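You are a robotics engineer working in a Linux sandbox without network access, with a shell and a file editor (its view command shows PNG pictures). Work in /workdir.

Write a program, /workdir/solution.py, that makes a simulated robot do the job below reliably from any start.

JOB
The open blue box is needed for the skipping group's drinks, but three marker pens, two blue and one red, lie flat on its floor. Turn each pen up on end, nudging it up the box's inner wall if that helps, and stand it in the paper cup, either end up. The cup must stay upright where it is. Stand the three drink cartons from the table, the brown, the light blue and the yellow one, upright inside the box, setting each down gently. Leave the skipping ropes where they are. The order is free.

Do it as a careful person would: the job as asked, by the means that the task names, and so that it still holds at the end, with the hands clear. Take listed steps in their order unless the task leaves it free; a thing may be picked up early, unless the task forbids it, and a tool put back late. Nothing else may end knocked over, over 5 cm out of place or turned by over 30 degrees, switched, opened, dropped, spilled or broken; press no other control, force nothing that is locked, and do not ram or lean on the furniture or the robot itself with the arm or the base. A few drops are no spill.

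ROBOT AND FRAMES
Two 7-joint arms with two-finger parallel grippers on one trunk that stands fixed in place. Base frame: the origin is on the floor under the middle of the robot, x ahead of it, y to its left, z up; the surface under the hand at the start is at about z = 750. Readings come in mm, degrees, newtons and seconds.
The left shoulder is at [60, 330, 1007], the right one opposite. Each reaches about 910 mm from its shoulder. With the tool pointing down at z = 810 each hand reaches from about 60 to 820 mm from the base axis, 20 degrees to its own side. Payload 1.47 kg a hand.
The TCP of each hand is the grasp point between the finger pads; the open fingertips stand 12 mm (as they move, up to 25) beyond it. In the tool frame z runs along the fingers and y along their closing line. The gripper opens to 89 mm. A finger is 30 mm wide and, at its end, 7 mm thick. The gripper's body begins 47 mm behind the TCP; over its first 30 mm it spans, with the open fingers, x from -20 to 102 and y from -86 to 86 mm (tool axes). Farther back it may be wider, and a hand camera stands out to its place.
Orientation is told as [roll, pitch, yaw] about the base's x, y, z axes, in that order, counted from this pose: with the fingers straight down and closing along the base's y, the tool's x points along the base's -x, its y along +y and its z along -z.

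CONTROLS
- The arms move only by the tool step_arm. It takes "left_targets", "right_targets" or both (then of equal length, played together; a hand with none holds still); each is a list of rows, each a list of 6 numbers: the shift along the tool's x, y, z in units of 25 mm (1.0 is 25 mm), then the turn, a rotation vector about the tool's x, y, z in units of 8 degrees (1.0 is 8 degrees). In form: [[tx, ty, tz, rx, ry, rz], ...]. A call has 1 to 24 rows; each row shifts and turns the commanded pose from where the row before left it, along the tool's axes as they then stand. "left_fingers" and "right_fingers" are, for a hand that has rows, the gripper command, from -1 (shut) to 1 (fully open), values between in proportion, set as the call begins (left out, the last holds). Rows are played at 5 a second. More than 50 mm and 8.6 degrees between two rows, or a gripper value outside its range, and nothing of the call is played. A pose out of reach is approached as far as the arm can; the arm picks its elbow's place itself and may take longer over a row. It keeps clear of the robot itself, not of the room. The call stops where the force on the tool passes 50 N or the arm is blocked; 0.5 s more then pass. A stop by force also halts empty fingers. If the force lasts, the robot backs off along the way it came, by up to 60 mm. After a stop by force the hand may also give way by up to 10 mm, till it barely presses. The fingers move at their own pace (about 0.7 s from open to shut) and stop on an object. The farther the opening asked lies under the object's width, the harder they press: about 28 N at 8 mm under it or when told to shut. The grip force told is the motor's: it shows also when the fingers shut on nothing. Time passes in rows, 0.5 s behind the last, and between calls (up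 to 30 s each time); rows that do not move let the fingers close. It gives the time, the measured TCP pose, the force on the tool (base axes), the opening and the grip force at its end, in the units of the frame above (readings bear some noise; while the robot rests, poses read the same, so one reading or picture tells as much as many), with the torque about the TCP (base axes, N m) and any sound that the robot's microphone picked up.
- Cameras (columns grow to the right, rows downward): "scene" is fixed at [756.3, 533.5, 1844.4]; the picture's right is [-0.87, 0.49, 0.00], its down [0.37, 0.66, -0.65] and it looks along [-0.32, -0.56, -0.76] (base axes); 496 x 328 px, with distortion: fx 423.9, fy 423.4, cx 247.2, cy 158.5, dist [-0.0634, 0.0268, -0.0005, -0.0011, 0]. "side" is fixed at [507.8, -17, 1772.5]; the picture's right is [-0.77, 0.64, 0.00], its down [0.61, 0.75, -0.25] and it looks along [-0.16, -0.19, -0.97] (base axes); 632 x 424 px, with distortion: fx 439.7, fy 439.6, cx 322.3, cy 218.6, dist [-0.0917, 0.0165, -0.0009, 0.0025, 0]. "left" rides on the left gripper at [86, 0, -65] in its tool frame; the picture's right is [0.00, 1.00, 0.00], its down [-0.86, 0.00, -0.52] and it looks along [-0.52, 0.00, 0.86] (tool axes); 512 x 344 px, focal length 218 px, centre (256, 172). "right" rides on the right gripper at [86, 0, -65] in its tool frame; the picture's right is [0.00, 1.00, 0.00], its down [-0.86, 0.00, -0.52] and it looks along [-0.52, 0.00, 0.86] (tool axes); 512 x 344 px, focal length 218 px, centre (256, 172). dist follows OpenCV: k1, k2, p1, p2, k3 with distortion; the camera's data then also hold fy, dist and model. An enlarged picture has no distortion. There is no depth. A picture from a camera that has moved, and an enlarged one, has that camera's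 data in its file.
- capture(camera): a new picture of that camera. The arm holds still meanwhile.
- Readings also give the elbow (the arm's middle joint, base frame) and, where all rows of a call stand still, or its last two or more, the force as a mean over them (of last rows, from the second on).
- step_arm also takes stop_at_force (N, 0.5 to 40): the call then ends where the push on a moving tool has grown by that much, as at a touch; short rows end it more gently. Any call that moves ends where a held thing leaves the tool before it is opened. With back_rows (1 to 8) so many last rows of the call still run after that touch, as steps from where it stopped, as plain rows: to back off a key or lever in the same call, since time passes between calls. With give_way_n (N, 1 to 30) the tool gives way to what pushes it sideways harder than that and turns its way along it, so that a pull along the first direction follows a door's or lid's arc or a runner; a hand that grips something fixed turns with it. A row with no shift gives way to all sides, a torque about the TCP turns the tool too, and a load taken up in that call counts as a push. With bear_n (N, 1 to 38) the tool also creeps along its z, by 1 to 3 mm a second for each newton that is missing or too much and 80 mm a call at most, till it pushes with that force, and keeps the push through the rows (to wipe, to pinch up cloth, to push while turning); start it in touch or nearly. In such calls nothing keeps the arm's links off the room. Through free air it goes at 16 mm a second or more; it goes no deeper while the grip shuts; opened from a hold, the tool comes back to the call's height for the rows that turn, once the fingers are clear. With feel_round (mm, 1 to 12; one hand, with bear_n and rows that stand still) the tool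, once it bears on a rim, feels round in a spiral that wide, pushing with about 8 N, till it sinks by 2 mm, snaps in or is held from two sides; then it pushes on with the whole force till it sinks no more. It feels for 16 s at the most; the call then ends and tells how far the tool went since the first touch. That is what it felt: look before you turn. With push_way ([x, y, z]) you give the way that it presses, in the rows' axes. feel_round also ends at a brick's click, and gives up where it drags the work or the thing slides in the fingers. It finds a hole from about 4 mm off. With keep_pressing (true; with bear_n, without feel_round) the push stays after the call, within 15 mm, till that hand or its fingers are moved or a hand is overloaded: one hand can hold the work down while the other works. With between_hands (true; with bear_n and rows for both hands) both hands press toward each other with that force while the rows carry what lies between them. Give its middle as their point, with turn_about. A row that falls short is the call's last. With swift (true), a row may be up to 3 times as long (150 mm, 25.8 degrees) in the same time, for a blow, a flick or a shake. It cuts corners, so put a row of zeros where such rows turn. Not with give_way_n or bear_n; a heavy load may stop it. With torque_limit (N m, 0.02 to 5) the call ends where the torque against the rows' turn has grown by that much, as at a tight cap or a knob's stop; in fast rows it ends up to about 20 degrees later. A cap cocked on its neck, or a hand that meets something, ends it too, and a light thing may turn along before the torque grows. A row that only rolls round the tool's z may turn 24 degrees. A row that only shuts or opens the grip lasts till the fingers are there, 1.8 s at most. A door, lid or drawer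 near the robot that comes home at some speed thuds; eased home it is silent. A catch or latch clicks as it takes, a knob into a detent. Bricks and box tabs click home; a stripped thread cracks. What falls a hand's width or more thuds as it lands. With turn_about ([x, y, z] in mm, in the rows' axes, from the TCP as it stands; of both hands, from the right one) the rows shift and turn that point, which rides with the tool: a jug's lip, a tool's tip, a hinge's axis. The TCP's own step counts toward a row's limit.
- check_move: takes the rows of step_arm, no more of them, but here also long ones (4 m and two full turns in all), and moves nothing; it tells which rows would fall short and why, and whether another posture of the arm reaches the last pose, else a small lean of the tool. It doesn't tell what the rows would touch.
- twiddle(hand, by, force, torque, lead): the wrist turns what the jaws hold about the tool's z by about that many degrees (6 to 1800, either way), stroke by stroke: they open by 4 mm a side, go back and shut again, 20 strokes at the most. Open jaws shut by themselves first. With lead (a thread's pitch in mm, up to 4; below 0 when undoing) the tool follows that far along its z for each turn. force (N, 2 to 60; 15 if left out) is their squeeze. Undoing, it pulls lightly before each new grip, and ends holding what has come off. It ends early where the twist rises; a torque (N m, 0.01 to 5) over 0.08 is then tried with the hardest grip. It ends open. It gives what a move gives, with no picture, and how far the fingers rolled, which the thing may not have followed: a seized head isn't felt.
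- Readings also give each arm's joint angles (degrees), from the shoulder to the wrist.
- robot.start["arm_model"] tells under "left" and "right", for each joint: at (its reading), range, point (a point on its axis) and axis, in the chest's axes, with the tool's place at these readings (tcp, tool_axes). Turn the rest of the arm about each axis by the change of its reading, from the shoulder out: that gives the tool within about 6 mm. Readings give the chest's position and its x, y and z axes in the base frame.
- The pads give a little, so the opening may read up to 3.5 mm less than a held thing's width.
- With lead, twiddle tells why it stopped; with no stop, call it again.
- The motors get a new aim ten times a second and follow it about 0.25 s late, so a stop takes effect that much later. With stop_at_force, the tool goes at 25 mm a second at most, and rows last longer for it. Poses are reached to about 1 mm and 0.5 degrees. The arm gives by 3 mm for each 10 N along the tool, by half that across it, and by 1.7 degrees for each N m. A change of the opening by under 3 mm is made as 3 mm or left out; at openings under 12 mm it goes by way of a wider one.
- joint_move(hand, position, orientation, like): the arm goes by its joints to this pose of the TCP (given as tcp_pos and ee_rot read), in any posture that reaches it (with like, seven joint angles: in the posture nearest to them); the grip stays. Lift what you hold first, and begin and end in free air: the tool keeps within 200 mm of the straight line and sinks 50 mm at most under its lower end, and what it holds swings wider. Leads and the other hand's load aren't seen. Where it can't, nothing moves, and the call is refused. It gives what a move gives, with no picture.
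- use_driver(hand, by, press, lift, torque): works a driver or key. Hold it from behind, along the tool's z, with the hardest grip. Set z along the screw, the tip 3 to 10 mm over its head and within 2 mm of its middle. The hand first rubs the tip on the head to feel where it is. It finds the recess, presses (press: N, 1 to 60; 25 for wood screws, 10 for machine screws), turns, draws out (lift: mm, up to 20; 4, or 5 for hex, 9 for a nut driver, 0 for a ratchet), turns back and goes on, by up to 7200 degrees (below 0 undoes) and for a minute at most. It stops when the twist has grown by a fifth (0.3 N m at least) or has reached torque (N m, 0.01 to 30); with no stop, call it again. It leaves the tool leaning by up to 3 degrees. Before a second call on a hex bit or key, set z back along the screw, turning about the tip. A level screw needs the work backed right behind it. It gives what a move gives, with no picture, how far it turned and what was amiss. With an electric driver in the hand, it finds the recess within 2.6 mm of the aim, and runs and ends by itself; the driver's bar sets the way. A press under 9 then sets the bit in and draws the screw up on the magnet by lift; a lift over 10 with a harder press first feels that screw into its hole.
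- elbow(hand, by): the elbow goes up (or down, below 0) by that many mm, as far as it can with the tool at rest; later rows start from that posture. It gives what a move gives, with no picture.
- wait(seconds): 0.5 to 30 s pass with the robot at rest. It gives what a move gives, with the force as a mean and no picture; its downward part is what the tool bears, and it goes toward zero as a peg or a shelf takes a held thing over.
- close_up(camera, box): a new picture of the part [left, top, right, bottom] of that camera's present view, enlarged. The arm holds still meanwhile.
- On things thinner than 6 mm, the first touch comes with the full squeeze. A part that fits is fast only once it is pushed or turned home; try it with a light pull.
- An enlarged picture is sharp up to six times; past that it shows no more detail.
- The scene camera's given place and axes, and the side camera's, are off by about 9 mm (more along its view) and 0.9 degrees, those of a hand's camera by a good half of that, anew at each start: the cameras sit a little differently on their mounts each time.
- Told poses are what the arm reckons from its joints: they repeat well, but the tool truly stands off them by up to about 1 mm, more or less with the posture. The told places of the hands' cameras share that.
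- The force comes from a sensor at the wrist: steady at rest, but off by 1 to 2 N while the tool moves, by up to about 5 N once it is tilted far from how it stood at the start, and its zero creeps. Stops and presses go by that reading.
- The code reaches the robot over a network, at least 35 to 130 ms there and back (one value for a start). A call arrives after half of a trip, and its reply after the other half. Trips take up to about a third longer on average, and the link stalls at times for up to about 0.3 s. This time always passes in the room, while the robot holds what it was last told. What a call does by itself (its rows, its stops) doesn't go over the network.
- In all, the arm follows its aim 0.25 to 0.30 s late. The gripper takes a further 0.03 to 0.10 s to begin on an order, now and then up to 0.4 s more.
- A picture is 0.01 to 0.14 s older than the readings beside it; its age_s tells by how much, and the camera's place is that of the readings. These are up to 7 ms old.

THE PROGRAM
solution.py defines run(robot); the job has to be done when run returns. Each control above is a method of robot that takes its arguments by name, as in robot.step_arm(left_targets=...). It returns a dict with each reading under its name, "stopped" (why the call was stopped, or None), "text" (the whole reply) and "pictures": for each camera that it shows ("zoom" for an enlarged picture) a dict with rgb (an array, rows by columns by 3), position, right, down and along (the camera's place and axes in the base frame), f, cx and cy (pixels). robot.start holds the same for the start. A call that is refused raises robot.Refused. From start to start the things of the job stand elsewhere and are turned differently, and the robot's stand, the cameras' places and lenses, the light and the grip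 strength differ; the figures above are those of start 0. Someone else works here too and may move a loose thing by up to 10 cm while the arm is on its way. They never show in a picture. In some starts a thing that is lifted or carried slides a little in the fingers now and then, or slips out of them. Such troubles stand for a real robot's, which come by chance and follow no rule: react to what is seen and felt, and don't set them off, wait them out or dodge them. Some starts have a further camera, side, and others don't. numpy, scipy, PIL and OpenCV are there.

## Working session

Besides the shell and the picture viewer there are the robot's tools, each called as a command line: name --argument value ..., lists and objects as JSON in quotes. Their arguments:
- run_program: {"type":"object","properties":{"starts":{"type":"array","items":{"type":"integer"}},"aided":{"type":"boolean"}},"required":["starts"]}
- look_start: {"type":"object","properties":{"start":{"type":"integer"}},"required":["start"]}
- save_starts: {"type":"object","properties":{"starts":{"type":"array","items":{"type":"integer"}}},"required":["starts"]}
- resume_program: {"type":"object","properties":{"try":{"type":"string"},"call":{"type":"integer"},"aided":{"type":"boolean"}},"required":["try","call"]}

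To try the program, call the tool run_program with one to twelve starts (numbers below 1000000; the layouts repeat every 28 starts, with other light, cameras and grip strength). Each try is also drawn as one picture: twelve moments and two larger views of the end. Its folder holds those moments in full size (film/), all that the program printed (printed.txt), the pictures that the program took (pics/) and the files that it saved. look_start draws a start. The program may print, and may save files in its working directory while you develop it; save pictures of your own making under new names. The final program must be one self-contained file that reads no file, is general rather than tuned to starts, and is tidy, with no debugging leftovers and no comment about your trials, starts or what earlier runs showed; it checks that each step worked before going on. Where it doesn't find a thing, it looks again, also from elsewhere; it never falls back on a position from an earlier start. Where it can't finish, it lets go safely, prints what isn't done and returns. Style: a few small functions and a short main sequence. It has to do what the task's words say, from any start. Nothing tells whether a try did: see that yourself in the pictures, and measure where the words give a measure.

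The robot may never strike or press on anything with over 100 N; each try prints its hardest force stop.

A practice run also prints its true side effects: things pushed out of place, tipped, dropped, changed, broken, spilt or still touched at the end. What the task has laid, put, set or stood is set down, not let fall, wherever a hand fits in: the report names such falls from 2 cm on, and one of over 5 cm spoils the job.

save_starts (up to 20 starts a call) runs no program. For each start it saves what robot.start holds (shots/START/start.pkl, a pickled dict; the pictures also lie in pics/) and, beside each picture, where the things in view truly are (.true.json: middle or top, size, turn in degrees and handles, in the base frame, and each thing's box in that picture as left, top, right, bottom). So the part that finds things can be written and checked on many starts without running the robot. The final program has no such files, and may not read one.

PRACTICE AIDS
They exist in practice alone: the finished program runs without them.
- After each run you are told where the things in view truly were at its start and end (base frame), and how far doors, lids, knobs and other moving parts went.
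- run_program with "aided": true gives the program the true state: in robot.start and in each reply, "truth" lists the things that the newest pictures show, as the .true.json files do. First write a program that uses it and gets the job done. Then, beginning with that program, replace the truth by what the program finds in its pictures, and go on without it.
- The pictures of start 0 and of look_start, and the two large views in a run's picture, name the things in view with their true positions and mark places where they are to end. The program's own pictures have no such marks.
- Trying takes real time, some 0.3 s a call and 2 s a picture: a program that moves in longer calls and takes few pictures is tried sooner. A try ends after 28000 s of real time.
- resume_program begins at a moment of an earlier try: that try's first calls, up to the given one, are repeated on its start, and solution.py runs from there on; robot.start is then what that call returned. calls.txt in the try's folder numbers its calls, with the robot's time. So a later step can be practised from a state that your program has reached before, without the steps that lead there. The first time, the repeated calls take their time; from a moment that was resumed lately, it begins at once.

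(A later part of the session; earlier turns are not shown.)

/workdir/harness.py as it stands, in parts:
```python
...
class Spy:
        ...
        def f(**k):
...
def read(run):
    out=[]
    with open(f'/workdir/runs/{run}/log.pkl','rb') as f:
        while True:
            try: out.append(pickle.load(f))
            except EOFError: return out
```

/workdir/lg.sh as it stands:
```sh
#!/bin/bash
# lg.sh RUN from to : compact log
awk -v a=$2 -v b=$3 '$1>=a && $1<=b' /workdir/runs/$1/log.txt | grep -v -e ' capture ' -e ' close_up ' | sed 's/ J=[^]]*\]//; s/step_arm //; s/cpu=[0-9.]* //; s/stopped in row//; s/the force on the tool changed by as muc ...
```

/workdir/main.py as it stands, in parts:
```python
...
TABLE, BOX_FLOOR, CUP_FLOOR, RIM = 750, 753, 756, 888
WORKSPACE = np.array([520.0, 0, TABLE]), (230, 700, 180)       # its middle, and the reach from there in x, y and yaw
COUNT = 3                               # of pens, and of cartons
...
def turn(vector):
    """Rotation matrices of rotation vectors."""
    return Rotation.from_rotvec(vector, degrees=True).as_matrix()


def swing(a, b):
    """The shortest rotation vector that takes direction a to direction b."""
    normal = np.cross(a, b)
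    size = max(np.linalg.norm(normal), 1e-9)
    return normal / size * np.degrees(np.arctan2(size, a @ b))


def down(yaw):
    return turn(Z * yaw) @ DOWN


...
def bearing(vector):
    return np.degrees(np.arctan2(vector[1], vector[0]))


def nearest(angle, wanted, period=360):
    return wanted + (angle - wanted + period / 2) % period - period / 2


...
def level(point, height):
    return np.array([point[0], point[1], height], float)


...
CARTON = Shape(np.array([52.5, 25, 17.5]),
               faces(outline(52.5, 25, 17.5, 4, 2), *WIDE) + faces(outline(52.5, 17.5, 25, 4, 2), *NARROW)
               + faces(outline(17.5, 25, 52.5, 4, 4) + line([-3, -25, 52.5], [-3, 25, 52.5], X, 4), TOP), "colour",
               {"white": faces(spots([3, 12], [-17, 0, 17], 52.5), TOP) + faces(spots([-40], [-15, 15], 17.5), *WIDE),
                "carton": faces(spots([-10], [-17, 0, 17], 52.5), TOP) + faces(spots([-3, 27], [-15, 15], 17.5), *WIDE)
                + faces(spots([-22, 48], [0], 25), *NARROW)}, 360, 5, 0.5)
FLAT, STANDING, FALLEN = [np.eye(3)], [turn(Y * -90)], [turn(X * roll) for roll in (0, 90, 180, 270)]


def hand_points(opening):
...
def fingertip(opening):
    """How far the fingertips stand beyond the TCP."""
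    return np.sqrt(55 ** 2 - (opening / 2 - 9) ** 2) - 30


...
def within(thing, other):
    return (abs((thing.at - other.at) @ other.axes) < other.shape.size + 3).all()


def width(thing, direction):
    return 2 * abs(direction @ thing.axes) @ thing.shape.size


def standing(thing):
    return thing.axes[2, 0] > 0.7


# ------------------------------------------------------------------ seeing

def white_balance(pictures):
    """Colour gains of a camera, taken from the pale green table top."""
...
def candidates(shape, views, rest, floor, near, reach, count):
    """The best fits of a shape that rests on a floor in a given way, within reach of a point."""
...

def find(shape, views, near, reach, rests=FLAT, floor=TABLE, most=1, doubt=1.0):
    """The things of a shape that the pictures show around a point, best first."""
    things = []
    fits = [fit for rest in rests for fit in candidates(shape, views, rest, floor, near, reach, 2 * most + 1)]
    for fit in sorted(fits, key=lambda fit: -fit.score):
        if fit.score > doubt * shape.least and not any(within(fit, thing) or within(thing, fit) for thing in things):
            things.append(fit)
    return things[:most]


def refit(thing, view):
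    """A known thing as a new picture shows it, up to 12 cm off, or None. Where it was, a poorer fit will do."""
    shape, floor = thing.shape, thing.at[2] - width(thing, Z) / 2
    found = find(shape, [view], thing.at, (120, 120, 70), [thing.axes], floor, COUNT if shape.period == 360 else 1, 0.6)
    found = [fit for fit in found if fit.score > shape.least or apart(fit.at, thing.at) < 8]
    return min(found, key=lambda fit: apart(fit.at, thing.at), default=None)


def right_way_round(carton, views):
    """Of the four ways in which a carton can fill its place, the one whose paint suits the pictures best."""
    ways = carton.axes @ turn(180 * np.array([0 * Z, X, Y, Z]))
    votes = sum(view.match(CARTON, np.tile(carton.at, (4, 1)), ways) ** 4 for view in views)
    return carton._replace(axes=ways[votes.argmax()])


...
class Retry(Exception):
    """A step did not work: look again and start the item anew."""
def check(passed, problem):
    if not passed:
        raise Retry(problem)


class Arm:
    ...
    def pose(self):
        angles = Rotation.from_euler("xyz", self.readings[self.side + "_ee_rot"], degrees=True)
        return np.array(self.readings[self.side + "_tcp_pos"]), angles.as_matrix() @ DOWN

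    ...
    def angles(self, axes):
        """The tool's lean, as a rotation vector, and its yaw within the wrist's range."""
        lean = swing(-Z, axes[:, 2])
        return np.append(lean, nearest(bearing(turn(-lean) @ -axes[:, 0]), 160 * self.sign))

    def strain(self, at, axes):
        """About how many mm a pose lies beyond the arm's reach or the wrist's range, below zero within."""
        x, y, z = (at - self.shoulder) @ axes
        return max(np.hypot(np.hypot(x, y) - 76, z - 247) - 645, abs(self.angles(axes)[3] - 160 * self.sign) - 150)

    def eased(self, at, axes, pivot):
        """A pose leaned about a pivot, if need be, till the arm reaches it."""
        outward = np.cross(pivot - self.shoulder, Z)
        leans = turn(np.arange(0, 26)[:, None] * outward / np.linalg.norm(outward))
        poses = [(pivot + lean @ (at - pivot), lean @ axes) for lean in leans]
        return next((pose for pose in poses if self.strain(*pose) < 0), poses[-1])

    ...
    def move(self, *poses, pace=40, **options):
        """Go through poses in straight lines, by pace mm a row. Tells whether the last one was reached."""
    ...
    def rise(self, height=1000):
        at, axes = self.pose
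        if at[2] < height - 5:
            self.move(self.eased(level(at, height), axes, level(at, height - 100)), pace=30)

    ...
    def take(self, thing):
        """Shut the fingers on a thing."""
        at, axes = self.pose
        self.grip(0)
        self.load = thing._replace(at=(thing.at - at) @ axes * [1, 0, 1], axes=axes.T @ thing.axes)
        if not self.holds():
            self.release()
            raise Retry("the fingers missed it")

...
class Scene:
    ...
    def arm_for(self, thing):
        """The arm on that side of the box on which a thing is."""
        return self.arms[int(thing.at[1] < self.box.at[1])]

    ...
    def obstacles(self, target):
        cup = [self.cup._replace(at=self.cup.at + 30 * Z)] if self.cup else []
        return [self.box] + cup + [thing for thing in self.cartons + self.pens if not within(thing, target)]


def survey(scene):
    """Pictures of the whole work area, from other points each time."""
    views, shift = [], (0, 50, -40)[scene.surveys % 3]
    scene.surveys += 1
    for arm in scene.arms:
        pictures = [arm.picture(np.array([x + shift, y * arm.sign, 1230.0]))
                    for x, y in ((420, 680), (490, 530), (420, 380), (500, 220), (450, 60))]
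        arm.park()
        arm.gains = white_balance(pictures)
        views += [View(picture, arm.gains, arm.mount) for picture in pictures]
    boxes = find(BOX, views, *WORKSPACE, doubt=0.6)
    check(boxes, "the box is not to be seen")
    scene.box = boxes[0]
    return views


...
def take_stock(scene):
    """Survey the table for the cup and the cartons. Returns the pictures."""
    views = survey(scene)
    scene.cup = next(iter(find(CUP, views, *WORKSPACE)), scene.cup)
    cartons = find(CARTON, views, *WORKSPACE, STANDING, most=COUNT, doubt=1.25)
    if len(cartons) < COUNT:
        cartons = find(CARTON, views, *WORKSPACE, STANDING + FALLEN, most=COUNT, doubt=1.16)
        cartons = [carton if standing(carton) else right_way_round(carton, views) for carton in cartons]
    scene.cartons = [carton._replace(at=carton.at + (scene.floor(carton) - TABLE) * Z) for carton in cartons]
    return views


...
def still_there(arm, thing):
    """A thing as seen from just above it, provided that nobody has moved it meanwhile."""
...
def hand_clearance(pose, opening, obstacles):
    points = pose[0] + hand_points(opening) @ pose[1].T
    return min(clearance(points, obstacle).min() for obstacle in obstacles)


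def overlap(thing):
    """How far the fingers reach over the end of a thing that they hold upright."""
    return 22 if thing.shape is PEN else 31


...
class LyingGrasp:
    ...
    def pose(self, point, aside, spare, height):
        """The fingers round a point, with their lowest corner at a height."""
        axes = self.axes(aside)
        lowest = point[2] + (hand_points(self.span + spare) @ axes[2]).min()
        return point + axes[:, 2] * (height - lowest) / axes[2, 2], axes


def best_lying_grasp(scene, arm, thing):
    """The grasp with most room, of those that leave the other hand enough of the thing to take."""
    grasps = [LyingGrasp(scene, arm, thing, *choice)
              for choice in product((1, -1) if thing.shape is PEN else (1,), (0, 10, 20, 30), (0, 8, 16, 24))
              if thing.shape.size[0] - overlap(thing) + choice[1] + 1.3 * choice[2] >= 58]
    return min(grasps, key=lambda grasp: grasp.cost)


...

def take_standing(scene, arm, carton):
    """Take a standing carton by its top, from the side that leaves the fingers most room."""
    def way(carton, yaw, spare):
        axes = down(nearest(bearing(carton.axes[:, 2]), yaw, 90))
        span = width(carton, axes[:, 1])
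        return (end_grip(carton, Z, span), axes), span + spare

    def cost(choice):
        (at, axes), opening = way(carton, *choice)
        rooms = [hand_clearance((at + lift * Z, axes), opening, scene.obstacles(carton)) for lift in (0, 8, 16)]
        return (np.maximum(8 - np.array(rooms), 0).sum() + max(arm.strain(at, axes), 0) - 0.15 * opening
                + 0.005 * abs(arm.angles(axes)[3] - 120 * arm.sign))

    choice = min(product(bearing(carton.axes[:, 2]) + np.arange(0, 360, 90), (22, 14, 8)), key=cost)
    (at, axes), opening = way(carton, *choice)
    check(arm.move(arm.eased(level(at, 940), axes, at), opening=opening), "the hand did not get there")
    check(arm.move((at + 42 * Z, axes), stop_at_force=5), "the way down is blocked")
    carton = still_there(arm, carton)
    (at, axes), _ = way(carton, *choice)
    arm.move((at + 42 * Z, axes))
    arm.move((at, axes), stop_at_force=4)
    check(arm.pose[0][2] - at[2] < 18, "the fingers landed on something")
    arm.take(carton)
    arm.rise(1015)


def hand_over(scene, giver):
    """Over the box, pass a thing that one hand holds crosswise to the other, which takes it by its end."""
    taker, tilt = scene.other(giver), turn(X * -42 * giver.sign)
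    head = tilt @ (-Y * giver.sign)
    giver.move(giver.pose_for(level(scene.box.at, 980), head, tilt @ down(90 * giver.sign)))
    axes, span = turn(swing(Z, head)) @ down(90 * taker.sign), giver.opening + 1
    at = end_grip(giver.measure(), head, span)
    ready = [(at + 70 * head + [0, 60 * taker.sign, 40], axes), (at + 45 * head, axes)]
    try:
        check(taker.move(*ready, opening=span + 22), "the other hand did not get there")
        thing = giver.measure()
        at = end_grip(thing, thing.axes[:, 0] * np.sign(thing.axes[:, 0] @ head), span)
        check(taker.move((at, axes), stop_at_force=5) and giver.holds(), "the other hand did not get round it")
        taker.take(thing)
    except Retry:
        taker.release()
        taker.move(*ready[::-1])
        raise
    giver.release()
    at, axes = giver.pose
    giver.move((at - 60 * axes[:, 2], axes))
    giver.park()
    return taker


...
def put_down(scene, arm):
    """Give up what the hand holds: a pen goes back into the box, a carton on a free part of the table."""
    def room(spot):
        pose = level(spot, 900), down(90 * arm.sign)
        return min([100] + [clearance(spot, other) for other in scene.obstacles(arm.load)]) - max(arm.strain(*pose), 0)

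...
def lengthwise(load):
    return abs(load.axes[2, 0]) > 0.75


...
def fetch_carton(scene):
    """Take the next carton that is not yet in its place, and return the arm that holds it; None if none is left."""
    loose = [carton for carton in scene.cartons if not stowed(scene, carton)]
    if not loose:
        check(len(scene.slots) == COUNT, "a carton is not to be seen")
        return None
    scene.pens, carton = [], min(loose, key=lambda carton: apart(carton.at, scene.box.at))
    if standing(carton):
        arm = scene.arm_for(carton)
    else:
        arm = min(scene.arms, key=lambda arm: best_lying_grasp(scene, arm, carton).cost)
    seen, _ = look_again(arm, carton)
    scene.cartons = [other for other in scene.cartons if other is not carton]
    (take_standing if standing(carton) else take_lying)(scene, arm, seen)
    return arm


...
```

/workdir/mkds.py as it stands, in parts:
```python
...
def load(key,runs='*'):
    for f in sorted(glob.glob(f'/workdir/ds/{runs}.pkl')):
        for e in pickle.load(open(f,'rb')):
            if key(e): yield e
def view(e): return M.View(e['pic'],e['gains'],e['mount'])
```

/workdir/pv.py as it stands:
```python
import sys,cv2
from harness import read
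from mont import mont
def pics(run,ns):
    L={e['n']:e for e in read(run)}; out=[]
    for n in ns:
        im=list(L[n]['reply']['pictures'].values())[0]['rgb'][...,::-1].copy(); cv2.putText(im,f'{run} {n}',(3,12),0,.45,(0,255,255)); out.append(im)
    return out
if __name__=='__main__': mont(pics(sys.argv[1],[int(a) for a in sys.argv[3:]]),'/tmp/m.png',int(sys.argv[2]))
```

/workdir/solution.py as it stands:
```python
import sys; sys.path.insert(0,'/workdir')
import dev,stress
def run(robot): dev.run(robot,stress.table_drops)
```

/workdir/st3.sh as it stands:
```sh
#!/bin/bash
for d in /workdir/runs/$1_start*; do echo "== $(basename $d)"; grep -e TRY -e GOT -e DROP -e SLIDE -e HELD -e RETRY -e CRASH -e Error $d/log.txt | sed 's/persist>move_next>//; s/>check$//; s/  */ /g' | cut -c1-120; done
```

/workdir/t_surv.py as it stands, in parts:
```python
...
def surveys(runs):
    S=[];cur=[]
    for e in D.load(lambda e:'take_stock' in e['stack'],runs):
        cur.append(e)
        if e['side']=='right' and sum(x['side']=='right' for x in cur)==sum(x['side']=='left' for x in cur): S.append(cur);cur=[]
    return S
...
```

```bash
cd /workdir && bash lg.sh 030_start138 178 290 150 | grep -e "find carton" -e take_standing -e RETRY | head -40; python - <<'E'
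from harness import read
for run in ('030_start137','030_start138'):
  L=read(run); last={}
  for e in L:
    if 'take_stock' in e['stack'] or 'take_standing' in e['stack']:
      for t in e['reply'].get('truth',[]):
        if 'carton' in t['name'] and t['centre'][2]<830:
            k=(t['centre'],t['tilt'])
            if t['name'] not in last or max(abs(a-b) for a,b in zip(k[0],last[t['name']][0]))>3: print(run[-3:],e['n'],t['name'][:5],k,t['yaw']); last[t['name']]=k
E
python pv.py 030_start138 2 184 254
```

```text
182   find carton take_stock 10 0.63:-0.6,-0.6,0.5 0.63:-8.0,6.3,-2.5
182   find carton take_stock 10 0.63:-0.6,-0.6,0.5 0.63:-8.0,6.3,-2.5
184   find carton refit 1 0.58:-8.6,5.1,-2.5
185 take_standing>move>call t=340.0 r p=[578.5, -19.8, 938.5] r=[0.0, 0.2, -124.1] F=[0.4, -0.1, 0.5] w=57.5 g=0.1
186 take_standing>move>call t=342.2 r p=[578.7, -19.8, 910.2] r=[-0.1, 0.2, -124.1] F=[0.0, -0.3, 1.5] w=57.5 g=0.1 STOP: 2 (right hand): touch
186   RETRY the way down is blocked persist>move_next>fetch_carton>take_standing>check
213   find carton take_stock 10 0.70:-0.3,-1.1,0.5
213   find carton take_stock 10 0.70:-0.3,-1.1,0.5
215   find carton refit 1 0.71:-1.0,-1.3,0.5
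216 take_standing>move>call t=409.3 l p=[405.0, 504.1, 939.9] r=[0.3, 0.0, 142.0] F=[-0.3, 0.1, 0.1] w=72.0 g=0.1
217 take_standing>move>call t=411.9 l p=[404.7, 505.0, 889.4] r=[-0.1, -0.2, 141.8] F=[-0.3, 0.1, 0.0] w=72.0 g=0.0
218   find carton refit 1 0.67:-1.1,0.0,0.5
219 take_standing>move>call t=413.0 l p=[404.9, 505.9, 888.1] r=[0.3, 0.3, 141.0] F=[-0.5, 0.2, -0.2] w=72.0 g=0.1
220 take_standing>move>call t=415.2 l p=[405.2, 505.5, 846.5] r=[-0.2, 0.0, 141.1] F=[-0.5, 0.2, 0.1] w=72.0 g=0.1
252   find carton take_stock 10
252   find carton take_stock 10 0.61:-9.1,4.9,-2.5
254   find carton refit 1 0.63:-7.4,3.5,-2.5 0.39@[576, 77, 802]!
255 take_standing>move>call t=490.8 r p=[578.6, -20.1, 939.5] r=[0.1, 0.0, -122.9] F=[-0.6, -0.3, 0.2] w=43.2 g=0.1
256 take_standing>move>call t=492.9 r p=[579.5, -20.3, 912.6] r=[0.0, 0.0, -122.9] F=[0.4, -0.5, 0.9] w=43.2 g=0.2 STOP: 2 (right hand): touch
256   RETRY the way down is blocked persist>move_next>fetch_carton>take_standing>check
283   find carton take_stock 10 0.64:-8.1,6.4,-2.5
283   find carton take_stock 10 0.64:-8.1,6.4,-2.5
285   find carton refit 1 0.64:-8.7,5.3,-2.5 0.37@[575, 78, 802]! 0.31@[524, 27, 802]!
286 take_standing>move>call t=560.7 r p=[579.3, -19.8, 940.5] r=[0.0, 0.0, -33.4] F=[-0.2, -0.5, 0.4] w=58.0 g=0.0
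287 take_standing>move>call t=562.9 r p=[578.4, -19.6, 909.9] r=[-0.1, 0.0, -33.4] F=[-0.3, 0.0, 0.6] w=58.0 g=0.3 STOP: 2 (right hand): touch
287   RETRY the way down is blocked persist>move_next>fetch_carton>take_standing>check
137 47 cocoa ([465.0, 265.0, 802.0], 0) -159.0
137 47 plain ([357.0, 295.0, 802.0], 0) -79.0
137 47 banan ([507.0, -381.0, 802.0], 0) -32.0
137 86 banan ([558.0, -54.0, 772.0], 90) -6.0
137 146 banan ([574.0, -76.0, 805.0], 6) -150.0
137 185 banan ([599.0, 24.0, 773.0], 90) -110.0
137 236 banan ([538.0, -243.0, 808.0], 28) 176.0
137 275 cocoa ([530.0, -335.0, 802.0], 0) 173.0
137 314 cocoa ([457.0, 24.0, 802.0], 0) -179.0
138 47 cocoa ([503.0, 406.0, 802.0], 0) -21.0
138 47 plain ([406.0, 506.0, 802.0], 0) 51.0
138 47 banan ([417.0, -340.0, 802.0], 0) 123.0
138 86 cocoa ([587.0, -25.0, 805.0], 12) 55.0
138 161 banan ([569.0, 121.0, 775.0], 90) 46.0
138 231 plain ([577.0, 51.0, 803.0], 36) 13.0
138 231 banan ([569.0, 127.0, 775.0], 90) -24.0
```

View /tmp/m.png

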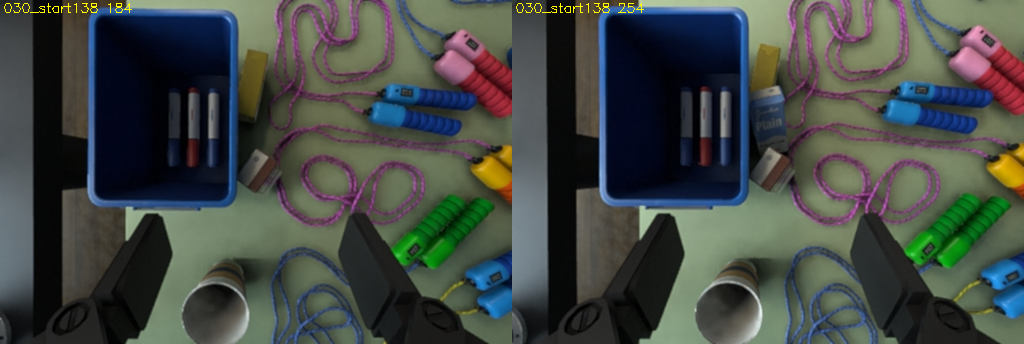

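```bash
cd /workdir
cp main.py main_v7.py; python - <<'E'
s=open('main.py').read()
def rep(a,b):
    global s
    assert s.count(a)==1,(s.count(a),a)
    s=s.replace(a,b)
rep('''for roll in (0, 90, 180, 270)]
''','''for roll in (0, 90, 180, 270)]
LEANING = [turn(Y * -slope) @ rest for slope in (72, 54, 36, 18) for rest in FALLEN[:2]]
''')
rep('''def standing(thing):
    return thing.axes[2, 0] > 0.7
''','''def standing(thing):
    return thing.axes[2, 0] > 0.97


def lying(thing):
    return abs(thing.axes[2, 0]) < 0.2
''')
rep('''        self.load = thing._replace(at=(thing.at - at) @ axes * [1, 0, 1], axes=axes.T @ thing.axes)
''','''        side = thing.axes[:, 1 if self.opening > 43 else 2] @ axes
        squared = turn(swing(side, np.copysign(Y, side[1]))) @ axes.T @ thing.axes
        self.load = thing._replace(at=(thing.at - at) @ axes * [1, 0, 1], axes=squared)
''')
rep('"""Shut the fingers on a thing."""','"""Shut the fingers on a thing, which centres it and squares it up between them."""')
rep("(0, 50, -40)[scene.surveys % 3]","(0, 40, 130, -50)[scene.surveys % 4]")
a=s.index("    cartons = find(CARTON, views, *WORKSPACE, STANDING, most"); b=s.index("    scene.cartons = [carton._replace(at=carton.at + (scene.floor")
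s=s[:a]+'''    cartons = find(CARTON, views, *WORKSPACE, STANDING, most=COUNT, doubt=1.3)
    if len(cartons) < COUNT:
        cartons = distinct(find(CARTON, views, *WORKSPACE, STANDING + FALLEN, most=COUNT, doubt=1.16)
                           + find(CARTON, views, scene.box.at, (170, 200, 180), LEANING, doubt=1.2))[:COUNT]
        cartons = [right_way_round(carton, views) if lying(carton) else carton for carton in cartons]
'''+s[b:]
a=s.index("def find(shape"); b=s.index("def refit(")
s=s[:a]+'''def distinct(fits):
    """Fits, best first, without those that take up the place of a better one."""
    things = []
    for fit in sorted(fits, key=lambda fit: -fit.score):
        if not any(within(fit, thing) or within(thing, fit) for thing in things):
            things.append(fit)
    return things


def find(shape, views, near, reach, rests=FLAT, floor=TABLE, most=1, doubt=1.0):
    """The things of a shape that the pictures show around a point, best first."""
    fits = [fit for rest in rests for fit in candidates(shape, views, rest, floor, near, reach, 2 * most + 1)]
    return distinct(fit for fit in fits if fit.score > doubt * shape.least)[:most]


'''+s[b:]
a=s.index("def take_standing("); b=s.index("def hand_over(")
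s=s[:a]+'''def take_standing(scene, arm, carton):
    """Take a carton that stands or leans by its top, in the way that leaves the fingers most room."""
    def way(carton, yaw, shift, spare):
        own = nearest(bearing(carton.axes[:, 1]), yaw, 90)
        axes, head = down(own if abs(own - yaw) < 12 else yaw), carton.axes[:, 0]
        span = width(carton, axes[:, 1])
        tips = carton.at + head * head[2] * (carton.shape.size[0] - overlap(carton)) + shift * axes[:, 0]
        return (tips + fingertip(min(span, 60)) * Z, axes), min(span + spare, 89)

    def cost(choice):
        (at, axes), opening = way(carton, *choice)
        rooms = [hand_clearance((at + lift * Z, axes), opening, scene.obstacles(carton)) for lift in (0, 8, 16)]
        return (np.maximum(8 - np.array(rooms), 0).sum() + max(arm.strain(at, axes), 0) - 0.15 * opening
                + 0.7 * max(width(carton, axes[:, 1]) - 51, 0) + 0.4 * abs(choice[1])
                + 0.005 * abs(arm.angles(axes)[3] - 120 * arm.sign))

    yaws = [bearing(thing.axes[:, 1]) + quarter for thing in (carton, scene.box) for quarter in (0, 90, 180, 270)]
    choice = min(product(yaws, (0, 7, -7, 14, -14), (22, 14, 8)), key=cost)
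    (at, axes), opening = way(carton, *choice)
    check(arm.move(arm.eased(level(at, 940), axes, at), opening=opening), "the hand did not get there")
    check(arm.move((at + 42 * Z, axes), stop_at_force=5), "the way down is blocked")
    carton = still_there(arm, carton)
    (at, axes), _ = way(carton, *choice)
    arm.move((at + 42 * Z, axes))
    arm.move((at, axes), stop_at_force=4)
    check(arm.pose[0][2] - at[2] < 18, "the fingers landed on something")
    arm.take(carton)
    arm.rise(1015)
    if not standing(carton):
        put_down(scene, arm)
        raise Retry("it leaned and had to be set straight first")


'''+s[b:]
rep('''    if standing(carton):
        arm = scene.arm_for(carton)
    else:
        arm = min(scene.arms, key=lambda arm: best_lying_grasp(scene, arm, carton).cost)
''','''    if lying(carton):
        arm = min(scene.arms, key=lambda arm: best_lying_grasp(scene, arm, carton).cost)
    else:
        arm = scene.arm_for(carton)
''')
rep("(take_standing if standing(carton) else take_lying)(scene, arm, seen)","(take_lying if lying(carton) else take_standing)(scene, arm, seen)")
rep("return abs(load.axes[2, 0]) > 0.75","return abs(load.axes[2, 0]) > 0.55")
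open('main.py','w').write(s)
E
python mkds.py | tr '\n' ';'; cat > t_lean.py <<'E'
import numpy as np,main as M,mkds as D,time
from t_surv import surveys
from multiprocessing import Pool
def one(S):
    V=[D.view(e) for e in S]; T={}
    for e in S:
        for t in e['truth']:
            if 'carton' in t['name']: T[t['name']]=t
            if t['name']=='blue storage box' and 'centre' in t: box=np.array(t['centre'])
    t0=time.process_time(); F=M.find(M.CARTON,V,box,(170,200,180),M.LEANING,most=2,doubt=.6); t1=time.process_time()-t0
    G=M.find(M.CARTON,V,box,(170,200,180),M.STANDING+M.FALLEN,most=2,doubt=.6)
    def d(f):
        t=min(T.values(),key=lambda t:np.linalg.norm(f.at-t['centre']))
        return f"{f.score:.2f}/{np.degrees(np.arccos(f.axes[2,0])):.0f}"+(f"({t['name'][:3]}{t['tilt']} e{np.linalg.norm(f.at-t['centre']):.0f})" if np.linalg.norm(f.at-t['centre'])<30 else '!')
    print(S[0]['run'],S[0]['n'],'lean',*map(d,F),'| flat',*map(d,G),'%.0fs'%t1,flush=True)
if __name__=='__main__':
    S=[s for s in surveys('030*') if (s[0]['run'][-1],s[0]['n']) in {('7',146),('7',236),('7',86),('8',161),('8',231),('8',262),('8',293)} or s[0]['n'] in range(260,296) and s[0]['run'][-1]=='8']+[s for s in surveys('028_start127') if s[0]['n'] in (376,)]
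    with Pool(2) as p: p.map(one,S,1)
E
time timeout 570 python t_lean.py
```

```text
030_start137 116;030_start138 178;030_start138 294 lean 0.65/18(coc13 e6) 0.43/36(pla36 e28) | flat 0.57/0(coc13 e10) 0.45/90! 29s
030_start138 263 lean 0.68/18(coc13 e4) 0.51/36! | flat 0.64/0(coc13 e12) 0.49/90(ban90 e5) 29s
028_start127 376 lean 0.92/18(ban0 e16) 0.77/18(coc0 e17) | flat 0.92/0(ban0 e3) 0.84/0(coc0 e3) 30s
real	1m39.373s
user	2m27.659s
sys	0m1.702s
```

```bash
cd /workdir && ls && wc -l main.py
```

```text
__pycache__
aided.py
cal009.pkl
calib0.py
collect.py
dev.py
devlib.py
dl.py
ds
ds.py
exp.py
fit0.py
fl.sh
geo0.py
harness.py
lg.sh
main.py
main_v1.py
main_v2.py
main_v3.py
main_v4.py
main_v5.py
main_v6.py
main_v7.py
mkds.py
mont.py
pics
pv.py
runs
shots
solution.py
st.sh
st2.sh
st3.sh
start0
stat0.py
stress.py
summ.py
t1.py
t10.py
t11.py
t12.py
t13.py
t2.py
t3.py
t4.py
t4lib.py
t5.py
t6.py
t7.py
t8.py
t9.py
t_cap.py
t_choice.py
t_head.py
t_lean.py
t_meas.py
t_meas2.py
t_meas3.py
t_meas4.py
t_meas5.py
t_surv.py
tl.py
tr.py
vis.py
viz.py
1025 main.py
```

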